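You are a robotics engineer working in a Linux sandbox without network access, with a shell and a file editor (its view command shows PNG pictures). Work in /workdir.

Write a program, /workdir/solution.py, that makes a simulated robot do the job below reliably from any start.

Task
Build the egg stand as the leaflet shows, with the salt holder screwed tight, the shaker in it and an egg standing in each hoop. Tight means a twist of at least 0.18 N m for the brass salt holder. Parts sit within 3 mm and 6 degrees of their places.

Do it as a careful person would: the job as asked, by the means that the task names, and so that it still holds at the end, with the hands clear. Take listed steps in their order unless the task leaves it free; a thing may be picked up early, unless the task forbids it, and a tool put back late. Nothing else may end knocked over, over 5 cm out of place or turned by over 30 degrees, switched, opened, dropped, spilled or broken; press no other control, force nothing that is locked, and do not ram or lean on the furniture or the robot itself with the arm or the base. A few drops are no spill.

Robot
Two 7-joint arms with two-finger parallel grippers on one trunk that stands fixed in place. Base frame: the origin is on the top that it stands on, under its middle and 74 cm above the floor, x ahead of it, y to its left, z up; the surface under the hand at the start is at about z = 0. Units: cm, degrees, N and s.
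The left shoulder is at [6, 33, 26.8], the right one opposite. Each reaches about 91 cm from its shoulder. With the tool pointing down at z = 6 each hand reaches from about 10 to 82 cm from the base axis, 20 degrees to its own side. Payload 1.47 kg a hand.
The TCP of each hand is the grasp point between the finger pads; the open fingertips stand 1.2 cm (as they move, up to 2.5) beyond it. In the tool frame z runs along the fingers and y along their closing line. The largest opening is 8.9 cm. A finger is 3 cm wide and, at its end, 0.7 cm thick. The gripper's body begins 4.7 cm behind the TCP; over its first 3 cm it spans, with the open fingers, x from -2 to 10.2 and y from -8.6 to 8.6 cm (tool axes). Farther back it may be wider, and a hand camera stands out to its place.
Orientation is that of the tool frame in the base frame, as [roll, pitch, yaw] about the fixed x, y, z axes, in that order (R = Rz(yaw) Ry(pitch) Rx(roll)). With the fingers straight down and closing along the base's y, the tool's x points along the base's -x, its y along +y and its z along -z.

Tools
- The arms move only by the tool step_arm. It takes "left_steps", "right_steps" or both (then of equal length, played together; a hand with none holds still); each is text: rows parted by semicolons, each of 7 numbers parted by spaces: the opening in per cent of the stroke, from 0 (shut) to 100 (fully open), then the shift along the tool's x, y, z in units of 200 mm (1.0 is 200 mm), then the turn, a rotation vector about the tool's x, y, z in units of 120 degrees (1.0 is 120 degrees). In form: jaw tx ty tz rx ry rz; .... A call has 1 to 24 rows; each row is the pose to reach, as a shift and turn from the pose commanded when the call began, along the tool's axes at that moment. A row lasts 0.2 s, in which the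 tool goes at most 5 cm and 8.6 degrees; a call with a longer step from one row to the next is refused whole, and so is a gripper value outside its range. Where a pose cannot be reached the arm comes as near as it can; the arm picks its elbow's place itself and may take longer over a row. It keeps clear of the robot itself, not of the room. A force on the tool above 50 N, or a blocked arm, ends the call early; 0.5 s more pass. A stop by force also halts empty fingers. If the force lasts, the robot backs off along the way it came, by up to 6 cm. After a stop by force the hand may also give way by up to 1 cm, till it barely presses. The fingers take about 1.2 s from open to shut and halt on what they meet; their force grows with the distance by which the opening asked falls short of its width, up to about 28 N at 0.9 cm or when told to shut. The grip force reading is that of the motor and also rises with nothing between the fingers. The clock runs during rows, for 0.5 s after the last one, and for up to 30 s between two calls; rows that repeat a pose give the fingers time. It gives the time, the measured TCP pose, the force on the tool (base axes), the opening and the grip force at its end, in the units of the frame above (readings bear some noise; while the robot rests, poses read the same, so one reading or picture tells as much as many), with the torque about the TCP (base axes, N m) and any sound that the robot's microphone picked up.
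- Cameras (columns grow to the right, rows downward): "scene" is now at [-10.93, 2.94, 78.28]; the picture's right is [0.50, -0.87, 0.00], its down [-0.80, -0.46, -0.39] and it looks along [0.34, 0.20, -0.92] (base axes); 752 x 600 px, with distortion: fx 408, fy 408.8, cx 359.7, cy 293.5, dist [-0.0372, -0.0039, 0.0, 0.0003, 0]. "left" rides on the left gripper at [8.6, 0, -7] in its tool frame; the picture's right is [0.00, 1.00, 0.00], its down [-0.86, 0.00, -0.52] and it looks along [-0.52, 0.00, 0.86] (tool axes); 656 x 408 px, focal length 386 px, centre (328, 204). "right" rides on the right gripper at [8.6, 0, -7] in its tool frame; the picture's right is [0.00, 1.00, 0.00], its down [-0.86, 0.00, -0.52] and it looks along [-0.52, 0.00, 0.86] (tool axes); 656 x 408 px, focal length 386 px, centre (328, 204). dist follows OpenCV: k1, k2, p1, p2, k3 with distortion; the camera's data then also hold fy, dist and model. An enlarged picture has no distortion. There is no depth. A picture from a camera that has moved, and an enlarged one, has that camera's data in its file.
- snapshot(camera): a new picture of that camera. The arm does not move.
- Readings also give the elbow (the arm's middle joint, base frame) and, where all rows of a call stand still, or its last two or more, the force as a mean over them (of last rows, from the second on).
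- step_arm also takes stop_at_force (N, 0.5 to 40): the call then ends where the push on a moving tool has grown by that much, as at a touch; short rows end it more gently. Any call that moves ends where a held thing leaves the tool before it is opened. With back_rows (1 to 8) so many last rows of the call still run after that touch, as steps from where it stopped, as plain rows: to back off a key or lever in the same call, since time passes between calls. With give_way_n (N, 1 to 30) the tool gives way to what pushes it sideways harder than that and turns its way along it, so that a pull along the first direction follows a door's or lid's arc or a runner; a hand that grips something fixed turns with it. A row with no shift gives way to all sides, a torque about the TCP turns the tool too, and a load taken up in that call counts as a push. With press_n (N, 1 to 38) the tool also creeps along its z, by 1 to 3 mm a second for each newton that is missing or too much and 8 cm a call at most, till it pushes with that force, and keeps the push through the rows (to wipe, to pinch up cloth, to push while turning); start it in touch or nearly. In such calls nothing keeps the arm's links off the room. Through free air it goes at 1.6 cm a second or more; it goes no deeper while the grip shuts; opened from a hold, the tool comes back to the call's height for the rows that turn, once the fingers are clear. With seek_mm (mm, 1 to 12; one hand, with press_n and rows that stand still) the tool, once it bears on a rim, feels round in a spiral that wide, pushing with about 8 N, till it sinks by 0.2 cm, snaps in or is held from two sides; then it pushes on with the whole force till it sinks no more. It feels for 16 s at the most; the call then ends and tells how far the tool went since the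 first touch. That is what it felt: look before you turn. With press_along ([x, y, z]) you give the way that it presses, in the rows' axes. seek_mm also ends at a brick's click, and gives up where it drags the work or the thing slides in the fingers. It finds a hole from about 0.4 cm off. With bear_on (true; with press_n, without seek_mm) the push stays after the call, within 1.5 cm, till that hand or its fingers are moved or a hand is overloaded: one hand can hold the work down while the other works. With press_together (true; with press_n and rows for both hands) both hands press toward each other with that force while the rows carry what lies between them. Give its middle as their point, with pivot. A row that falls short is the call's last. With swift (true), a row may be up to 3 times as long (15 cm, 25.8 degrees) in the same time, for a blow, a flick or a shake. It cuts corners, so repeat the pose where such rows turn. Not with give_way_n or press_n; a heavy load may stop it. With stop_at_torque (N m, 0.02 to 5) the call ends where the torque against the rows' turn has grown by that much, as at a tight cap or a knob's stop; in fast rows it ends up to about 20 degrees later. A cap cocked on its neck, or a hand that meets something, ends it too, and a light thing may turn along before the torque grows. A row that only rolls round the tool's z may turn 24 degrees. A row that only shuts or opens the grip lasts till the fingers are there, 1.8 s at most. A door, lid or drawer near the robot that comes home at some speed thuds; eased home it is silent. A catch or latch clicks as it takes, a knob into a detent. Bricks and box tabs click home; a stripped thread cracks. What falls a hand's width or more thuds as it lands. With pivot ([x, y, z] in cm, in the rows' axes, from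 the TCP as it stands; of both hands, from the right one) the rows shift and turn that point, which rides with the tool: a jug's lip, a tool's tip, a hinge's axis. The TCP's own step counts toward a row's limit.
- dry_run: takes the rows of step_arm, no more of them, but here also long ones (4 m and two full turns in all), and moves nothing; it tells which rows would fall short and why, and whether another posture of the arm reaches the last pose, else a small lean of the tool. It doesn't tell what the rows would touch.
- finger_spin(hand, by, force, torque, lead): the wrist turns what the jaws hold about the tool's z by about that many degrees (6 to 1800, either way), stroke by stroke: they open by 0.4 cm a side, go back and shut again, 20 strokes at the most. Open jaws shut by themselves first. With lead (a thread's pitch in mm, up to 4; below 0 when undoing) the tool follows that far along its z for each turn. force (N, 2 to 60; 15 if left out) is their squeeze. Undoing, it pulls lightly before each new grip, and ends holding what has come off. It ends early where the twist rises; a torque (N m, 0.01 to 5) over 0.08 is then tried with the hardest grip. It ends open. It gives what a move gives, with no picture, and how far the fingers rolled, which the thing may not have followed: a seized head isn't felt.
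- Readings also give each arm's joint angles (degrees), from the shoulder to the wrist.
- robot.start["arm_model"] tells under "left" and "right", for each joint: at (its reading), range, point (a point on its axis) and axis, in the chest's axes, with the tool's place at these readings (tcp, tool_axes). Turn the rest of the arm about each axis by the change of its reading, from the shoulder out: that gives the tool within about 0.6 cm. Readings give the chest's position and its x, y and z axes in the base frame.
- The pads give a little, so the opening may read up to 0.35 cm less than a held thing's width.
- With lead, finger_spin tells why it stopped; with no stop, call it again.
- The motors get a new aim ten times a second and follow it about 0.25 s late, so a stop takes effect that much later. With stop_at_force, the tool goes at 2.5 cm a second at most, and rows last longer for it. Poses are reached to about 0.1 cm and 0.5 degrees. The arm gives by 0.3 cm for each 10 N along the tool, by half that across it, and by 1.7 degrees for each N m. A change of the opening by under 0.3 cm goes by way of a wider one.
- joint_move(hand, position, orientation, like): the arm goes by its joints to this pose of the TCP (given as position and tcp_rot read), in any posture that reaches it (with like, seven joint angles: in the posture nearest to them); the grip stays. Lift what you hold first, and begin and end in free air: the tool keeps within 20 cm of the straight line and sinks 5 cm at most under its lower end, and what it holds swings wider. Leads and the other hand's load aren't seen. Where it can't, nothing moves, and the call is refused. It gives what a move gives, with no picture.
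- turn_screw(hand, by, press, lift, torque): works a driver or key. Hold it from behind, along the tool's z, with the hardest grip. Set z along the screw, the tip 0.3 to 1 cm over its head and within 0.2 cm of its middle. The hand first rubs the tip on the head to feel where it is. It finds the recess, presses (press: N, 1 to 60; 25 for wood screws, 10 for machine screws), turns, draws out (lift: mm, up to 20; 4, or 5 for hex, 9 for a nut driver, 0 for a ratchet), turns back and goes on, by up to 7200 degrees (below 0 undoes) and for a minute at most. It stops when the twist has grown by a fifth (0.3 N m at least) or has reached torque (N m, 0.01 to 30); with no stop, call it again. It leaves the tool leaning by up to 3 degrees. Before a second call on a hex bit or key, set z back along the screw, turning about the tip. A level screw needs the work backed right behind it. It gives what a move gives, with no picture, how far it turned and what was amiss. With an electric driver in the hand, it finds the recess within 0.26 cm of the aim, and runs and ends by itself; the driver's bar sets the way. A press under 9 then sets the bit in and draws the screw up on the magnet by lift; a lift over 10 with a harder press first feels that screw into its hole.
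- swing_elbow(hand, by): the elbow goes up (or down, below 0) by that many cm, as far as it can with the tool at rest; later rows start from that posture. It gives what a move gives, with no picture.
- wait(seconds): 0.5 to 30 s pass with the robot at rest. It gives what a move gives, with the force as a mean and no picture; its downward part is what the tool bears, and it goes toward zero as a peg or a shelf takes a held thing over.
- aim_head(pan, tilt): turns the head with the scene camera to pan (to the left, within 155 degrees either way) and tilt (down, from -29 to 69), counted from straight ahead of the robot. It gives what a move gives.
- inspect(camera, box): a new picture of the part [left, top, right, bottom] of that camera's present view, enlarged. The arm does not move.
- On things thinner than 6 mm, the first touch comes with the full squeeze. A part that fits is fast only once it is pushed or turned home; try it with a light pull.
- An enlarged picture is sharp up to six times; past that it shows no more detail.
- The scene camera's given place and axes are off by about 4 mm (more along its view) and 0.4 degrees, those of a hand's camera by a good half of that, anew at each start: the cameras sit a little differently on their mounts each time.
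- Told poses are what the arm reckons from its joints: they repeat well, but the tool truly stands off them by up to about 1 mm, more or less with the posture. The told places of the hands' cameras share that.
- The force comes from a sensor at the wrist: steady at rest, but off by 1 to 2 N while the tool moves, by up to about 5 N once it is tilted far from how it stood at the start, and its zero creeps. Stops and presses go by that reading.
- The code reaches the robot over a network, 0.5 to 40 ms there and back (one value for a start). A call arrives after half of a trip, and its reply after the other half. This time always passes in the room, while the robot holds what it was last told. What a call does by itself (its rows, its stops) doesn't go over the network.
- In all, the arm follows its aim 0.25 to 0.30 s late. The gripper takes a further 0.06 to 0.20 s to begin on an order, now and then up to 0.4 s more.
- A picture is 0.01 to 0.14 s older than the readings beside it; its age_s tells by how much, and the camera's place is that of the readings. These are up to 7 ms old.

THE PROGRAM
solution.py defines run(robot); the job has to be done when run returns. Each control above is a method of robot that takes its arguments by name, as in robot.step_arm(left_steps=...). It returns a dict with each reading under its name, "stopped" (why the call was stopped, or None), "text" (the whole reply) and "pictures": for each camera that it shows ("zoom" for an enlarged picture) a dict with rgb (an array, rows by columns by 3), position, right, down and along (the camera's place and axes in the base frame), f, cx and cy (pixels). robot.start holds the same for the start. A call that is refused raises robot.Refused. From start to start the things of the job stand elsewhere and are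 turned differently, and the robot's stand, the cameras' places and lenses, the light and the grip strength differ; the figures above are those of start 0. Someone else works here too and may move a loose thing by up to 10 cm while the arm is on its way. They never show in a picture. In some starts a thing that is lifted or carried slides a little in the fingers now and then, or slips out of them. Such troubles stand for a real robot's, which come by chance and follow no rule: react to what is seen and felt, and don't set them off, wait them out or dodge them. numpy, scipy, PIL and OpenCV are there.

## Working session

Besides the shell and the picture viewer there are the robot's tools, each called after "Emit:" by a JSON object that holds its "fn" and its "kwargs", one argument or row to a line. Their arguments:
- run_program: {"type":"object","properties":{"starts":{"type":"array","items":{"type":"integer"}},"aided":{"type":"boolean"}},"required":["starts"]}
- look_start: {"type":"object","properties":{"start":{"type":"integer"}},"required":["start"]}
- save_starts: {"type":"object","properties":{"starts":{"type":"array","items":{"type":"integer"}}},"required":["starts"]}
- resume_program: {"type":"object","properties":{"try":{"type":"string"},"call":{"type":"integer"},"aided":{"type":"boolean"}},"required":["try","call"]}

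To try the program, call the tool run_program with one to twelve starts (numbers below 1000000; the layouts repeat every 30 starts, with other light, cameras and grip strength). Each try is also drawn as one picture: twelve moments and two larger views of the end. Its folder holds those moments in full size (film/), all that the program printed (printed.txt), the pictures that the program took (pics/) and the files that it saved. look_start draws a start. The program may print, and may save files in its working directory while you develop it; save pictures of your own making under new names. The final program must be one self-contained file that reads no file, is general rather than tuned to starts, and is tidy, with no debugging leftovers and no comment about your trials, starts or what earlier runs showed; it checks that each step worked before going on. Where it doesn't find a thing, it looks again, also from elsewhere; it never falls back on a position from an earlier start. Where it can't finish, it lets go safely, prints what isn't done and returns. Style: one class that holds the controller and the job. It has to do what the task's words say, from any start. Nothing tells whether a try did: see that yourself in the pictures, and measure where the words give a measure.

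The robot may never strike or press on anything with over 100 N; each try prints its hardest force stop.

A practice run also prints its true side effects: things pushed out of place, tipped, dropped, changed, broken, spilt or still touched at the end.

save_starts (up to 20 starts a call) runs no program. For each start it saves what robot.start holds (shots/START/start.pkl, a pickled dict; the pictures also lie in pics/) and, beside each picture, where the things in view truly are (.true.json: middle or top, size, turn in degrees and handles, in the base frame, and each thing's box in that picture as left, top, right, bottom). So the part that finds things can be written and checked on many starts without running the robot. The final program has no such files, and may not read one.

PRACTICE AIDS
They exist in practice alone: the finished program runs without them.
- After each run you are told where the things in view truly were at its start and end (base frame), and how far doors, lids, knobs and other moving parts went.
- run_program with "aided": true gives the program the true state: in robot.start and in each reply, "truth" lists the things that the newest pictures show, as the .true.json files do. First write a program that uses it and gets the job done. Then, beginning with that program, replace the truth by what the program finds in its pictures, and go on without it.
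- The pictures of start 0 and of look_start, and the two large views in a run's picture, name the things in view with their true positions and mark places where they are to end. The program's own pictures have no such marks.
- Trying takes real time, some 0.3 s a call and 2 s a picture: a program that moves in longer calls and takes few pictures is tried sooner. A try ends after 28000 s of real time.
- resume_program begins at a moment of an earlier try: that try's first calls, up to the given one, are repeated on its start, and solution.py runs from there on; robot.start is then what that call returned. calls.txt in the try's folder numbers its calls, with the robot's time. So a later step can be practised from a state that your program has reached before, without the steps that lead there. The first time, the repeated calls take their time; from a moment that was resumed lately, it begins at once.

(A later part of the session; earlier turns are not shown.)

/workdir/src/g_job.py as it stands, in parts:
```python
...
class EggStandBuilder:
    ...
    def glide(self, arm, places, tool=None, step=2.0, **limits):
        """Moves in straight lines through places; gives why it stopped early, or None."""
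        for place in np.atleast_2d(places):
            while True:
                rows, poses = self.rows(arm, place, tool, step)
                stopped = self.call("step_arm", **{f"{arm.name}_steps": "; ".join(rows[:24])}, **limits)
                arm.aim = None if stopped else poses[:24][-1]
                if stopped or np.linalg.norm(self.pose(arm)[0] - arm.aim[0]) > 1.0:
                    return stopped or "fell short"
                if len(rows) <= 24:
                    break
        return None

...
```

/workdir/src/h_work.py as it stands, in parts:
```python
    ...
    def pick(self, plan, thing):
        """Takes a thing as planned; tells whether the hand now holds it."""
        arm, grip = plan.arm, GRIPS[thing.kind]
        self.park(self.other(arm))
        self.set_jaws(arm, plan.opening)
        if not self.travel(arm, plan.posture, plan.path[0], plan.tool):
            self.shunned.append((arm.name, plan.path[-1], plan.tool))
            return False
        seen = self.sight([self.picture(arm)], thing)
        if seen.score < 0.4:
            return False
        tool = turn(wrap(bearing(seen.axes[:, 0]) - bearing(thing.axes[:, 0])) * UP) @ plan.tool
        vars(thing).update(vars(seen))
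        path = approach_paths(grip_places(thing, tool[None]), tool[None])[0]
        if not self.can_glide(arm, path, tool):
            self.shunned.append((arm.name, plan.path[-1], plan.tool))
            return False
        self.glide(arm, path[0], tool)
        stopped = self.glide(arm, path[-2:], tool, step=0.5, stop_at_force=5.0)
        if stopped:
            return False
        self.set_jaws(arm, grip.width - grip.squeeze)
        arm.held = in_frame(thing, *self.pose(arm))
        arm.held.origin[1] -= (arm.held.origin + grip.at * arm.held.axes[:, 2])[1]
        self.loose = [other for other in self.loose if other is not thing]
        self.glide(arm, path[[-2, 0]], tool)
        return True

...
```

```bash
cd /workdir && sed -n '/PICK brass/,$p' runs/012_start22/log.txt | cut -c1-250 | sed 's/step_arm //; s/stop_at_force/saf/' | awk 'NR<125'
```

```text
PICK brass stem [28.2 -0.1  0. ] left cost 2.3 tilt 30 yaw 15 q [  38.   12.    0.  122.   26.   67. -141.]
   42 t106 l  p[34.98, -14.2, 18.96] F[-0.01, -0.01, 0.02] M[-0.01, 0.01, 0.0] w3.96 g0.0 
sight brass stem [28.03 -0.16  1.7 ] tilt 0.0 err [-0.17 -0.06 -0.  ] truetilt 0 sup 0.92 score 0.92
   46 t108 l  p[32.36, 1.01, 11.6] F[-0.1, -0.5, 0.9] M[0.04, -0.09, -0.02] w3.96 g0.0 
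   47 t112 l {'saf': 5.0} p[28.71, 0.01, 5.02] F[-0.1, -0.3, 0.9] M[0.02, -0.1, 0.0] w3.96 g0.1 
   48 t113 l {'saf': 5.0} p[28.78, -0.01, 3.54] F[0.0, -0.2, 0.9] M[0.01, -0.09, 0.0] w3.96 g0.0 
   49 t115 l  p[28.77, -0.01, 3.55] F[-0.12, -0.19, 1.17] M[0.02, -0.09, 0.0] w2.12 g16.8 
   50 t116 l  p[28.71, 0.04, 5.0] F[-0.2, -0.4, -0.1] M[0.02, -0.09, 0.0] w2.12 g16.7 
   51 t117 l  p[32.34, 1.06, 11.56] F[-0.4, -0.4, -0.2] M[0.03, -0.12, -0.01] w2.12 g16.6 
 picked True
grip brass stem [ 37.48 -12.82  17.54] tilt 0.2 err [-0.12 -0.12  0.04] truetilt 1 moved [ 0.01 -0.03 -0.03] turned 0.4 0.8219178318977356
stand foot [ 34.91 -14.26   6.45] tilt 0.0 err [-0.09 -0.06 -0.05] truetilt 0 yaw -0.0 0.9282242655754089 []
   54 t121 l {'saf': 6.0} p[35.55, -13.78, 19.36] F[-0.4, -0.1, 0.2] M[0.02, -0.13, 0.04] w2.12 g16.5 
   55 t123 l {'saf': 5.0} p[35.58, -13.82, 16.77] F[-0.2, 0.0, 0.0] M[0.0, -0.1, 0.04] w2.12 g16.7 
   56 t126 l {'saf': 6.0} p[35.52, -13.82, 15.57] F[-0.4, -0.4, -0.1] M[0.05, -0.11, 0.02] w2.12 g16.5 
   57 t131 l {'saf': 8.0} p[35.54, -13.9, 6.08] F[-0.5, -0.2, -0.1] M[0.02, -0.13, 0.04] w2.12 g16.4 
   58 t133 l {'saf': 2.0} p[35.55, -13.89, 5.76] F[-0.3, -0.3, 1.0] M[0.03, -0.08, 0.03] w2.12 g16.1 stopped in row 9 (left hand): the force on the tool changed by as much as was asked; the comman
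   59 t135 l  p[35.55, -13.89, 5.75] F[-0.18, -0.18, 0.74] M[0.0, -0.07, 0.03] w3.08 g0.1 
   60 t137 l  p[35.45, -13.86, 19.61] F[-0.4, -0.1, 1.0] M[0.02, -0.12, 0.04] w3.08 g0.0 
   61 t138 l  p[38.01, -12.4, 21.46] F[-0.2, -0.4, 0.7] M[0.04, -0.08, 0.01] w3.08 g0.0 
stand foot [ 34.86 -14.24   6.42] tilt 0.0 err [-0.14 -0.04 -0.08] truetilt 0 yaw 0.0 0.9635416865348816 [('egg stand', [35.0, -14.2, 6.5], 0, -85.0), ('short bra', [35.0, -14.2, 3.9], 0, -83.0)]
PICK carrier [ 38.6 -35.5   0. ] left cost 1.7 tilt 8 yaw -240 q [65. 64.  0. 38. -1. 69.  5.]
   63 t139 l  p[37.96, -12.48, 21.46] F[-0.28, -0.2, 0.75] M[0.01, -0.09, 0.03] w4.2 g0.0 
sight carrier [ 38.6  -35.61   0.99] tilt 0.0 err [-0.   -0.11  0.09] truetilt 0 sup 0.88 score 0.88
   67 t143 l  p[38.04, -34.57, 11.6] F[-0.3, 0.1, 0.0] M[-0.02, -0.03, 0.01] w4.2 g0.1 
   68 t147 l {'saf': 5.0} p[38.51, -35.42, 5.05] F[0.2, 0.2, -0.2] M[-0.02, 0.04, 0.01] w4.2 g0.1 
   69 t148 l {'saf': 5.0} p[38.52, -35.4, 3.59] F[-0.2, 0.1, 0.0] M[-0.01, -0.01, 0.02] w4.2 g0.1 
   70 t150 l  p[38.53, -35.39, 3.59] F[0.0, 0.18, 0.03] M[-0.01, -0.04, 0.03] w2.52 g23.9 
   71 t151 l  p[38.47, -35.45, 5.03] F[-0.3, 0.1, -2.0] M[-0.02, -0.03, 0.01] w2.41 g27.9 
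   72 t152 l  p[38.03, -34.57, 11.46] F[-0.3, 0.4, -2.2] M[-0.06, -0.03, 0.0] w2.41 g27.9 
 picked True
grip carrier [ 34.09 -14.24  16.88] tilt 0.2 err [ 0.09 -0.04  0.08] truetilt 0 moved [-0.1   0.02 -0.01] turned 0.1 0.17546924948692322
stand foot [ 34.91 -14.25   6.43] tilt 0.0 err [-0.09 -0.05 -0.07] truetilt 0 yaw 0.0 0.7979569435119629 [('egg stand', [35.0, -14.2, 6.5], 0, -85.0), ('short bra', [35.0, -14.2, 3.9], 0, -83.0)]
   77 t157 l {'saf': 6.0} p[34.77, -14.15, 19.36] F[-0.3, 0.1, -1.8] M[0.0, -0.04, 0.0] w2.41 g27.5 
   78 t159 l {'saf': 5.0} p[34.83, -14.21, 16.79] F[-0.1, -0.1, -1.6] M[0.03, 0.0, 0.0] w2.41 g28.1 
   79 t162 l {'saf': 6.0} p[34.88, -14.24, 15.75] F[2.5, 0.8, 0.6] M[0.05, -0.13, 0.0] w2.41 g28.6 
   80 t163 l {'saf': 8.0} p[34.84, -14.22, 15.2] F[1.0, 0.6, -0.1] M[0.01, -0.07, 0.0] w2.41 g27.6 stopped in row 3 (left hand): the force on the tool changed by as much as was asked; the comman
   81 t164 l {'saf': 2.0} p[34.84, -14.22, 15.21] F[1.1, -0.2, -2.0] M[-0.03, -0.07, -0.01] w2.41 g27.9 stopped in row 2 (left hand): the force on the tool changed by as much as was asked; the comman
   82 t166 l  p[34.72, -14.24, 15.2] F[0.07, 0.06, -0.65] M[-0.01, -0.02, 0.0] w3.28 g0.1 
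   83 t167 l  p[34.81, -14.21, 25.68] F[-0.3, 0.1, -0.5] M[0.0, -0.04, 0.0] w3.28 g0.1 
   84 t168 l  p[33.98, -14.23, 21.39] F[-0.2, 0.0, -0.2] M[0.01, -0.01, 0.0] w3.28 g0.0 
stand foot [ 34.99 -14.35   6.48] tilt 0.0 err [-0.01 -0.15 -0.02] truetilt 0 yaw 27.5 0.4804927706718445 [('egg stand', [35.0, -14.2, 6.5], 0, -85.0), ('egg carri', [35.1, -14.2, 6.5], 0, 22.0)]
PICK black stem [ 48.1 -14.4   0. ] left cost 0.9 tilt 0 yaw 0 q [  48.   38.    0.   81.    0.   61. -132.]
   86 t170 l  p[34.03, -14.22, 21.34] F[-0.25, 0.08, -0.28] M[0.01, -0.04, 0.0] w3.96 g0.0 
sight black stem [ 47.92 -14.57   2.3 ] tilt 0.0 err [-0.18 -0.17 -0.  ] truetilt 0 sup 0.84 score 0.47
   90 t176 l  p[47.94, -14.52, 12.59] F[0.0, -0.2, 0.1] M[0.03, 0.0, -0.01] w3.96 g0.0 
   91 t179 l {'saf': 5.0} p[47.88, -14.61, 6.01] F[-0.3, 0.0, 0.2] M[0.0, -0.03, 0.0] w3.96 g0.1 
   92 t180 l {'saf': 5.0} p[47.92, -14.59, 4.52] F[0.0, -0.1, 0.1] M[0.01, 0.0, 0.0] w3.96 g0.0 
   93 t182 l  p[47.92, -14.59, 4.5] F[-0.11, 0.02, 0.11] M[-0.01, -0.02, 0.0] w2.2 g16.6 
   94 t182 l  p[47.86, -14.51, 5.99] F[-0.4, -0.4, 0.0] M[0.06, -0.05, 0.0] w2.2 g16.6 
   95 t184 l  p[47.92, -14.52, 12.43] F[-0.2, 0.1, -0.5] M[0.0, -0.02, 0.0] w2.2 g16.2 
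 picked True
grip black stem [ 34.41 -14.42  18.17] tilt 0.1 err [-0.09 -0.12 -0.03] truetilt 0 moved [-0.07 -0.09  0.01] turned 0.1 0.8647916913032532
stand foot [ 35.02 -14.26   6.45] tilt 0.0 err [ 0.02 -0.06 -0.05] truetilt 0 yaw 27.7 0.4542553424835205 [('egg stand', [35.0, -14.2, 6.5], 0, -85.0), ('egg carri', [35.1, -14.2, 6.5], 0, 22.0)]
   98 t187 l {'saf': 6.0} p[34.93, -14.21, 20.34] F[0.1, 0.0, -0.2] M[0.0, 0.02, 0.0] w2.2 g16.9 
   99 t189 l {'saf': 5.0} p[34.95, -14.18, 17.79] F[0.0, 0.1, -0.1] M[-0.01, 0.01, 0.0] w2.2 g16.2 
   100 t192 l {'saf': 6.0} p[34.94, -14.15, 16.58] F[0.1, 0.1, 0.0] M[-0.01, 0.02, 0.0] w2.2 g16.3 
   101 t194 l {'saf': 8.0} p[34.91, -14.18, 12.23] F[-0.2, 0.0, 0.0] M[0.01, -0.04, 0.0] w2.2 g16.3 
   102 t197 l {'saf': 2.0} p[34.92, -14.19, 11.91] F[-0.3, 0.0, 0.7] M[0.01, -0.02, 0.0] w2.2 g16.0 stopped in row 9 (left hand): the force on the tool changed by as much as was asked; the comman
   103 t198 l  p[34.91, -14.19, 11.9] F[-0.15, 0.08, 0.23] M[-0.01, 0.0, 0.0] w3.12 g0.1 
   104 t199 l  p[34.93, -14.18, 20.58] F[-0.2, 0.1, -0.1] M[-0.02, -0.02, 0.0] w3.12 g0.1 
   105 t200 l  p[34.24, -14.32, 22.37] F[-0.2, 0.1, 0.1] M[-0.01, -0.03, 0.0] w3.12 g0.1 
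stand foot [ 34.9  -14.25   6.44] tilt 0.0 err [-0.1  -0.05 -0.06] truetilt 0 yaw 27.6 0.485892653465271 [('egg stand', [35.0, -14.2, 6.5], 0, -85.0), ('long blac', [35.0, -14.2, 9.7], 0, 103.0)]
PICK holder [ 16.4 -17.3   0. ] left cost 0.6 tilt 0 yaw -255 q [ 78.  16.   0. 116.   0.  48.   3.]
   107 t202 l  p[34.26, -14.34, 22.41] F[-0.25, 0.06, 0.17] M[0.01, -0.02, 0.0] w5.72 g0.0 
108 REFUSED joint_move it found no way there; nothing moved [ 78.  16.   0. 116.   0.  48.   3.] [ 16. -17.  12.] from [55.3, 16.0, 4.3, 97.3, -1.3, 67.0, -122.5] [34.26, -14.34, 22.41]
 picked False
PICK holder [ 16.4 -17.3   0. ] left cost 0.7 tilt 0 yaw -45 q [  78.   16.    0.  116.    0.   48. -147.]
   109 t203 l  p[34.26, -14.34, 22.41] F[-0.23, 0.06, 0.2] M[-0.03, -0.04, 0.0] w5.72 g0.0 
sight holder [ 16.31 -17.43   1.78] tilt 0.0 err [-0.09 -0.13 -0.02] truetilt 0 sup 0.94 score 0.94
   113 t206 l  p[16.45, -17.41, 11.84] F[-0.2, 0.1, 0.0] M[-0.01, -0.03, 0.0] w5.72 g0.0 
   114 t210 l {'saf': 5.0} p[16.35, -17.4, 5.39] F[-0.3, -0.1, 0.3] M[0.04, -0.04, 0.0] w5.72 g0.1 
   115 t211 l {'saf': 5.0} p[16.27, -17.44, 3.89] F[-0.2, 0.0, 0.1] M[0.0, -0.03, 0.0] w5.72 g0.1 
   116 t213 l  p[16.33, -17.44, 3.97] F[-0.04, 0.94, 1.94] M[0.0, -0.03, 0.0] w4.04 g21.5 
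   117 t214 l  p[16.28, -17.41, 5.41] F[0.0, 0.1, -1.1] M[-0.01, 0.01, 0.0] w4.04 g22.1 
   118 t215 l  p[16.29, -17.45, 11.93] F[-0.6, -0.1, -0.8] M[0.03, -0.09, 0.0] w4.04 g22.0 
 picked True
grip holder [ 34.34 -14.2   17.7 ] tilt 0.0 err [-0.16 -0.1   0.  ] truetilt 0 moved [ 0.08 -0.14  0.02] turned 0.1 0.9330423474311829
stand foot [ 34.91 -14.26   6.44] tilt 0.0 err [-0.09 -0.06 -0.06] truetilt 0 yaw 28.0 0.44169455766677856 [('egg stand', [35.0, -14.2, 6.5], 0, -85.0), ('long blac', [35.0, -14.2, 9.7], 0, 103.0)]
   122 t218 l {'saf': 6.0} p[35.1, -14.15, 19.9] F[0.1, 0.1, -0.8] M[-0.01, 0.01, 0.0] w4.04 g22.0 
   123 t220 l {'saf': 5.0} p[35.06, -14.13, 17.33] F[0.1, 0.1, -0.9] M[-0.01, 0.02, 0.0] w4.04 g22.0 
   124 t222 l {'saf': 3.0} p[35.03, -14.17, 16.52] F[-0.1, 0.3, 0.0] M[-0.01, 0.02, -0.03] w4.0 g21.7 stopped in row 9 (left hand): the force on the tool changed by as much as was asked; the comman
   125 t285 finger_spin l {'by': 1200, 'lead': 1.25, 'torque': 0.3, 'force': 15} p[35.03, -14.17, 16.29] F[-0.37, 0.28, 0.05] M[-0.03, -0.06, 0.0] w6.01 g0.0 
      > fingers rolled: 920.0 | strokes: 6
stand foot [ 34.94 -14.31   6.49] tilt 0.0 err [-0.06 -0.11 -0.01] truetilt 0 yaw 27.6 0.4292115867137909 [('egg stand', [35.0, -14.2, 6.5], 0, -85.0), ('long blac', [35.0, -14.2, 9.7], 0, 103.0)]
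   127 t333 finger_spin l {'by': 1200, 'lead': 1.25, 'torque': 0.3, 'force': 15} p[34.99, -14.17, 16.19] F[-0.12, 0.01, 0.13] M[0.02, -0.04, 0.0] w6.01 g0.0 the twist at the wrist rose to the torque asked for
      > fingers rolled: 520.0 | strokes: 5 | stopped: the twist at the wrist rose to the torque asked for
stand foot [ 34.9  -14.28   6.46] tilt 0.0 err [-0.1  -0.08 -0.04] truetilt 0 yaw 26.8 0.4052625298500061 [('egg stand', [35.0, -14.2, 6.5], 0, -86.0), ('long blac', [35.0, -14.1, 9.7], 0, 102.0)]
   129 t346 finger_spin l {'by': 1200, 'lead': 1.25, 'torque': 0.3, 'force': 15} p[34.97, -14.14, 16.18] F[-0.07, -0.06, 0.09] M[0.03, 0.0, 0.0] w6.01 g0.0 the twist at the wrist rose to the torque asked for
      > fingers rolled: 1.0 | strokes: 2 | stopped: the twist at the wrist rose to the torque asked for
stand foot [ 34.93 -14.25   6.48] tilt 0.0 err [-0.07 -0.15 -0.02] truetilt 0 yaw 26.0 0.4077521562576294 [('egg stand', [35.0, -14.1, 6.5], 0, -87.0), ('long blac', [35.0, -14.1, 9.7], 0, 102.0)]
   131 t358 finger_spin l {'by': 1200, 'lead': 1.25, 'torque': 0.3, 'force': 15} p[34.93, -14.13, 16.16] F[-0.15, 0.26, -0.06] M[-0.02, -0.03, 0.01] w6.01 g0.1 the twist at the wrist rose to the torque asked for
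      > fingers rolled: 1.0 | strokes: 2 | stopped: the twist at the wrist rose to the torque asked for
stand foot [ 34.92 -14.23   6.5 ] tilt 0.0 err [-0.08 -0.13  0.  ] truetilt 0 yaw 25.9 0.4219283163547516 [('egg stand', [35.0, -14.1, 6.5], 0, -87.0), ('long blac', [35.0, -14.1, 9.7], 0, 102.0)]
   133 t360 l  p[34.93, -14.13, 16.16] F[-0.25, 0.2, -0.08] M[-0.03, -0.03, 0.01] w4.8 g0.0 
   134 t361 l  p[34.87, -14.12, 20.23] F[-0.2, 0.1, 0.0] M[-0.01, -0.02, 0.0] w4.8 g0.0 
   135 t362 l  p[34.47, -14.1, 21.87] F[0.0, 0.1, -0.1] M[-0.02, 0.01, 0.01] w4.8 g0.0 
stand foot [ 34.94 -14.18   6.53] tilt 0.0 err [-0.06 -0.08  0.03] truetilt 0 yaw 26.1 0.503993570804596 [('egg stand', [35.0, -14.1, 6.5], 0, -87.0), ('brass sal', [35.0, -14.1, 13.8], 0, -160.0)]
PICK shaker [24.1 -5.2  0. ] left cost 1.2 tilt 0 yaw -30 q [  65.   -1.    0.  135.    0.   46. -145.]
   137 t363 l  p[34.47, -14.11, 21.85] F[-0.3, 0.18, -0.05] M[-0.02, -0.04, 0.01] w4.8 g0.0 
sight shaker [23.92 -5.24  3.13] tilt 0.0 err [-0.18 -0.04 -0.07] truetilt 0 sup 0.98 score 0.98
   142 t367 l  p[23.95, -5.25, 13.07] F[-0.2, 0.2, 0.1] M[-0.03, -0.02, 0.0] w4.8 g0.0 
   143 t370 l {'saf': 5.0} p[23.94, -5.22, 6.55] F[-0.2, 0.1, 0.3] M[-0.02, -0.02, 0.0] w4.8 g0.0 
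   144 t371 l {'saf': 5.0} p[23.94, -5.23, 5.08] F[-0.3, 0.1, 0.2] M[-0.01, -0.04, 0.01] w4.8 g0.1 
   145 t373 l  p[23.94, -5.23, 5.08] F[-0.24, 0.04, 0.26] M[0.0, -0.04, 0.0] w3.16 g16.0 
   146 t374 l  p[23.87, -5.25, 6.5] F[-0.6, 0.3, -0.6] M[-0.03, -0.08, 0.0] w3.16 g15.7 
   147 t375 l  p[23.86, -5.22, 13.04] F[0.0, -0.1, -0.4] M[0.01, 0.01, 0.0] w3.16 g16.0 
 picked True
grip shaker [ 32.75 -13.57  21.18] tilt 0.6 err [-0.15 -0.07 -0.02] truetilt 0 moved [-0.05 -0.16 -0.01] turned 0.4 0.9593183398246765
stand foot [ 34.96 -14.19   6.45] tilt 0.0 err [-0.04 -0.09 -0.05] truetilt 0 yaw 26.8 0.4782223701477051 [('egg stand', [35.0, -14.1, 6.5], 0, -87.0), ('brass sal', [35.0, -14.1, 13.8], 0, -160.0)]
   151 t379 l {'saf': 6.0} p[34.96, -14.03, 23.13] F[-0.4, -0.1, -0.7] M[0.01, -0.05, 0.01] w3.16 g16.3 
   152 t382 l {'saf': 8.0} p[34.95, -14.04, 19.03] F[-0.2, 0.2, -0.4] M[-0.03, -0.02, 0.01] w3.16 g16.7 
   153 t384 l {'saf': 2.0} p[34.95, -14.02, 18.8] F[0.1, -0.1, 0.5] M[0.02, 0.02, 0.01] w3.16 g16.2 stopped in row 8 (left hand): the force on the tool changed by as much as was asked; the comman
   154 t385 l  p[34.95, -14.02, 18.8] F[0.0, 0.03, 0.23] M[0.0, 0.01, 0.01] w3.87 g0.0 
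   155 t386 l  p[34.94, -14.04, 23.32] F[-0.1, -0.1, -0.2] M[0.02, -0.01, 0.01] w3.87 g0.2 
   156 t387 l  p[32.71, -13.45, 25.1] F[-0.1, -0.2, -0.3] M[0.03, 0.0, 0.01] w3.87 g0.1 
stand foot [ 34.89 -14.18   6.46] tilt 0.0 err [-0.11 -0.08 -0.04] truetilt 0 yaw 26.4 0.528752326965332 [('egg stand', [35.0, -14.1, 6.5], 0, -87.0), ('blue salt', [35.1, -14.1, 16.8], 0, -84.0)]
PICK egg [ 16.6 -10.6   0. ] left cost 0.9 tilt 0 yaw -15 q [  76.    5.    0.  131.    0.   45. -119.]
   158 t390 l  p[32.75, -13.46, 25.09] F[-0.22, 0.0, -0.14] M[-0.01, -0.02, 0.0] w6.01 g0.1 
sight egg [ 16.47 -10.54   2.81] tilt 0.0 err [-0.13  0.06 -0.09] truetilt 0 sup 0.87 score 0.75
   162 t392 l  p[16.5, -10.51, 12.0] F[-0.2, 0.1, 0.0] M[-0.02, -0.02, 0.01] w6.01 g0.1 
   163 t395 l {'saf': 5.0} p[16.51, -10.54, 5.51] F[-0.2, 0.1, 0.0] M[-0.02, -0.02, 0.01] w6.01 g0.0 
   164 t396 l {'saf': 5.0} p[16.5, -10.54, 3.94] F[-0.3, 0.0, 0.2] M[-0.01, -0.03, 0.0] w6.01 g0.1 
   165 t398 l  p[16.5, -10.55, 3.96] F[-0.23, 0.04, 0.17] M[0.01, -0.01, 0.01] w4.36 g8.2 
```

```bash
cd /workdir && sed -n '/PICK carrier/,/PICK black/p' runs/012_start11/log.txt | cut -c1-260 | sed 's/step_arm //; s/stop_at_force/saf/'; grep -hE "^(sight|grip|stand|REF|NO|[0-9]+ [A-Z])" runs/012_start22/log.txt | tail -26 | cut -c1-220
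```

```text
PICK carrier [ 38.7 -16.4   0. ] left cost 1.7 tilt 8 yaw 29 q [  53.   31.    0.   94.    9.   57. -104.]
   61 t134 l  p[41.77, 6.18, 21.53] F[0.48, 1.39, 0.25] M[-0.17, 0.06, 0.09] w4.2 g0.1 
sight carrier [ 38.54 -16.29   0.94] tilt 0.0 err [-0.16  0.11  0.04] truetilt 0 sup 0.88 score 0.88
   65 t136 l  p[39.5, -15.76, 11.45] F[0.3, 0.4, 0.4] M[-0.06, 0.03, 0.01] w4.2 g0.0 
   66 t140 l {'saf': 5.0} p[38.7, -16.22, 4.92] F[0.2, 0.4, 0.4] M[-0.05, 0.03, 0.01] w4.2 g0.0 
   67 t141 l {'saf': 5.0} p[38.73, -16.18, 3.45] F[0.2, 0.6, 0.3] M[-0.08, 0.03, 0.01] w4.2 g0.1 
   68 t143 l  p[38.72, -16.18, 3.47] F[0.31, 0.25, 0.56] M[0.06, 0.03, 0.07] w2.52 g24.2 
   69 t144 l  p[38.63, -16.07, 4.9] F[0.3, 0.7, -1.5] M[-0.1, 0.03, 0.01] w2.52 g24.6 
   70 t146 l  p[39.5, -15.74, 11.47] F[-0.1, 0.7, 0.2] M[-0.09, -0.02, 0.02] w1.6 g0.2 stopped in row 4 (left hand): the held thing left the tool; the commanded pose is now the measu
 picked True
grip carrier [38.82  5.43 16.76] tilt 1.3 err [ 0.02 21.63 15.86] truetilt 0 moved [ 0.13 -0.03 -0.03] turned 1.3 0.056863490492105484
stand foot [38.34  5.33  6.47] tilt 0.0 err [-0.06  0.13 -0.03] truetilt 0 yaw -0.0 0.9644670486450195 [('egg stand', [38.4, 5.2, 6.5], 0, -172.0), ('short bra', [38.4, 5.2, 3.9], 0, 173.0)]
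   74 t151 l {'saf': 6.0} p[38.65, 5.46, 19.28] F[0.4, 0.3, 0.3] M[-0.04, 0.06, 0.01] w1.6 g0.0 
   75 t152 l {'saf': 5.0} p[38.61, 5.43, 16.66] F[0.2, 0.4, 0.0] M[-0.07, 0.03, 0.01] w1.6 g0.0 
   76 t156 l {'saf': 6.0} p[38.65, 5.42, 15.43] F[0.2, 0.4, 0.4] M[-0.06, 0.02, 0.01] w1.6 g0.0 
   77 t159 l {'saf': 8.0} p[38.62, 5.37, 9.32] F[0.4, 0.3, 0.3] M[-0.04, 0.05, 0.01] w1.6 g0.1 
   78 t162 l {'saf': 2.0} p[38.57, 5.39, 8.5] F[0.3, 0.4, 0.5] M[-0.06, 0.04, 0.0] w1.6 g0.1 
   79 t164 l  p[38.57, 5.39, 8.5] F[0.23, 0.41, 0.36] M[-0.06, 0.02, 0.01] w3.27 g0.0 
   80 t166 l  p[38.55, 5.44, 18.95] F[0.3, 0.4, 0.2] M[-0.05, 0.04, 0.01] w3.27 g0.1 
   81 t167 l  p[39.21, 5.61, 21.31] F[0.4, 0.3, 0.4] M[-0.05, 0.05, 0.0] w3.27 g0.0 
stand foot [38.33  5.31  6.46] tilt 0.0 err [-0.07  0.11 -0.04] truetilt 0 yaw 43.7 0.2750673294067383 [('egg stand', [38.4, 5.2, 6.5], 0, -172.0)]
PICK black stem [20.2 -2.2  0. ] left cost 1.5 tilt 15 yaw -15 q [  60.    2.    0.  132.   13.   58. -143.]
stand foot [ 34.96 -14.19   6.45] tilt 0.0 err [-0.04 -0.09 -0.05] truetilt 0 yaw 26.8 0.4782223701477051 [('egg stand', [35.0, -14.1, 6.5], 0, -87.0), ('brass sal', [35.0, -14.1, 13.8], 0, -160.0)]
stand foot [ 34.89 -14.18   6.46] tilt 0.0 err [-0.11 -0.08 -0.04] truetilt 0 yaw 26.4 0.528752326965332 [('egg stand', [35.0, -14.1, 6.5], 0, -87.0), ('blue salt', [35.1, -14.1, 16.8], 0, -84.0)]
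sight egg [ 16.47 -10.54   2.81] tilt 0.0 err [-0.13  0.06 -0.09] truetilt 0 sup 0.87 score 0.75
grip egg [ 27.59 -10.19  14.92] tilt 0.4 err [-0.11 -0.09  0.02] truetilt 0 moved [-0.08 -0.15 -0.04] turned 0.5 0.8978148698806763
stand foot [ 35.18 -14.32   6.47] tilt 0.0 err [ 0.18 -0.22 -0.03] truetilt 0 yaw 25.6 0.520462155342102 [('egg stand', [35.0, -14.1, 6.5], 0, -87.0), ('blue salt', [35.1, -14.1, 16.8], 0, -84.0)]
stand foot [ 35.06 -14.29   6.49] tilt 0.0 err [ 0.06 -0.19 -0.01] truetilt 0 yaw 21.2 0.7449045181274414 [('egg stand', [35.0, -14.1, 6.5], 0, -87.0), ('boiled eg', [30.2, -10.3, 7.7], 4, -174.0)]
sight egg [23.74  5.26  2.85] tilt 0.0 err [-0.06 -0.04 -0.05] truetilt 0 sup 0.94 score 0.92
grip egg [36.29 -7.98 14.87] tilt 0.1 err [-0.11 -0.08 -0.03] truetilt 1 moved [ 0.07 -0.01  0.03] turned 0.1 0.870547354221344
stand foot [ 34.9  -14.25   6.62] tilt 0.0 err [-0.1  -0.15  0.12] truetilt 0 yaw 20.8 0.696175754070282 [('egg stand', [35.0, -14.1, 6.5], 0, -87.0), ('boiled eg', [30.2, -10.3, 7.7], 4, -174.0)]
stand foot [ 34.9  -14.18   6.5 ] tilt 0.0 err [-0.1  -0.08  0.  ] truetilt 0 yaw 20.8 0.7707617878913879 [('egg stand', [35.0, -14.1, 6.5], 0, -87.0), ('boiled eg', [36.1, -8.0, 7.7], 2, 23.0)]
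sight egg [46.37 -4.28  2.84] tilt 0.0 err [-0.03 -0.08 -0.06] truetilt 0 sup 0.97 score 0.90
grip egg [ 32.91 -22.42  14.82] tilt 0.4 err [-0.09 -0.12  0.02] truetilt 0 moved [ 0.04  0.06 -0.01] turned 0.5 0.9317061901092529
stand foot [ 34.96 -14.25   6.55] tilt 0.0 err [-0.04 -0.15  0.05] truetilt 0 yaw 21.0 0.801923930644989 [('egg stand', [35.0, -14.1, 6.5], 0, -87.0), ('boiled eg', [36.1, -8.0, 7.7], 2, 23.0)]
stand foot [ 34.98 -14.27   6.63] tilt 0.0 err [-0.02 -0.17  0.13] truetilt 0 yaw 20.8 0.7409472465515137 [('egg stand', [35.0, -14.1, 6.5], 0, -87.0), ('boiled eg', [34.1, -20.3, 7.7], 2, -156.0)]
sight egg [ 9.59 -3.47  2.84] tilt 0.0 err [-0.01 -0.17 -0.06] truetilt 0 sup 0.99 score 0.99
grip egg [ 45.63 -12.99  14.95] tilt 0.3 err [-0.07 -0.09 -0.05] truetilt 2 moved [-0.13  0.13  0.03] turned 0.2 0.8289930820465088
stand foot [ 35.04 -14.21   6.56] tilt 0.0 err [ 0.04 -0.11  0.06] truetilt 0 yaw 20.9 0.7801949977874756 [('egg stand', [35.0, -14.1, 6.5], 0, -87.0), ('boiled eg', [34.1, -20.3, 7.7], 2, -156.0)]
stand foot [ 35.07 -14.28   6.58] tilt 0.0 err [ 0.07 -0.18  0.08] truetilt 0 yaw 20.6 0.6896322965621948 [('egg stand', [35.0, -14.1, 6.5], 0, -87.0), ('boiled eg', [40.8, -11.9, 7.7], 2, -171.0)]
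sight egg [36.93 20.95  3.24] tilt 0.0 err [-0.07 -0.05  0.04] truetilt 0 sup 0.93 score 0.93
grip egg [ 24.42 -18.32  14.8 ] tilt 0.9 err [-0.08 -0.12  0.  ] truetilt 1 moved [ 0.23 -0.05 -0.03] turned 0.6 0.9452269077301025
stand foot [ 34.98 -14.26   6.47] tilt 0.0 err [-0.02 -0.16 -0.03] truetilt 0 yaw 20.8 0.7346897125244141 [('egg stand', [35.0, -14.1, 6.5], 0, -87.0), ('boiled eg', [40.8, -11.9, 7.7], 2, -171.0)]
stand foot [ 34.94 -14.3    6.53] tilt 0.0 err [-0.06 -0.2   0.03] truetilt 0 yaw 20.9 0.7375736832618713 [('egg stand', [35.0, -14.1, 6.5], 0, -87.0), ('boiled eg', [29.3, -16.3, 7.7], 1, -153.0)]
sight egg [38.27  1.19  2.83] tilt 0.0 err [-0.23 -0.11 -0.07] truetilt 0 sup 0.84 score 0.76
grip egg [ 41.44 -19.53  14.95] tilt 0.2 err [ 0.14 -0.03  0.05] truetilt 0 moved [-0.1   0.01 -0.02] turned 0.1 0.3810933232307434
stand foot [ 34.95 -14.17   6.42] tilt 0.0 err [-0.05 -0.07 -0.08] truetilt 0 yaw 21.2 0.6786704659461975 [('egg stand', [35.0, -14.1, 6.5], 0, -87.0), ('boiled eg', [29.3, -16.3, 7.7], 1, -153.0)]
stand foot [ 35.   -14.28   6.41] tilt 0.0 err [ 0.   -0.18 -0.09] truetilt 0 yaw 21.1 0.6939773559570312 [('egg stand', [35.0, -14.1, 6.5], 0, -87.0), ('boiled eg', [39.9, -18.0, 7.7], 4, 169.0)]
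```

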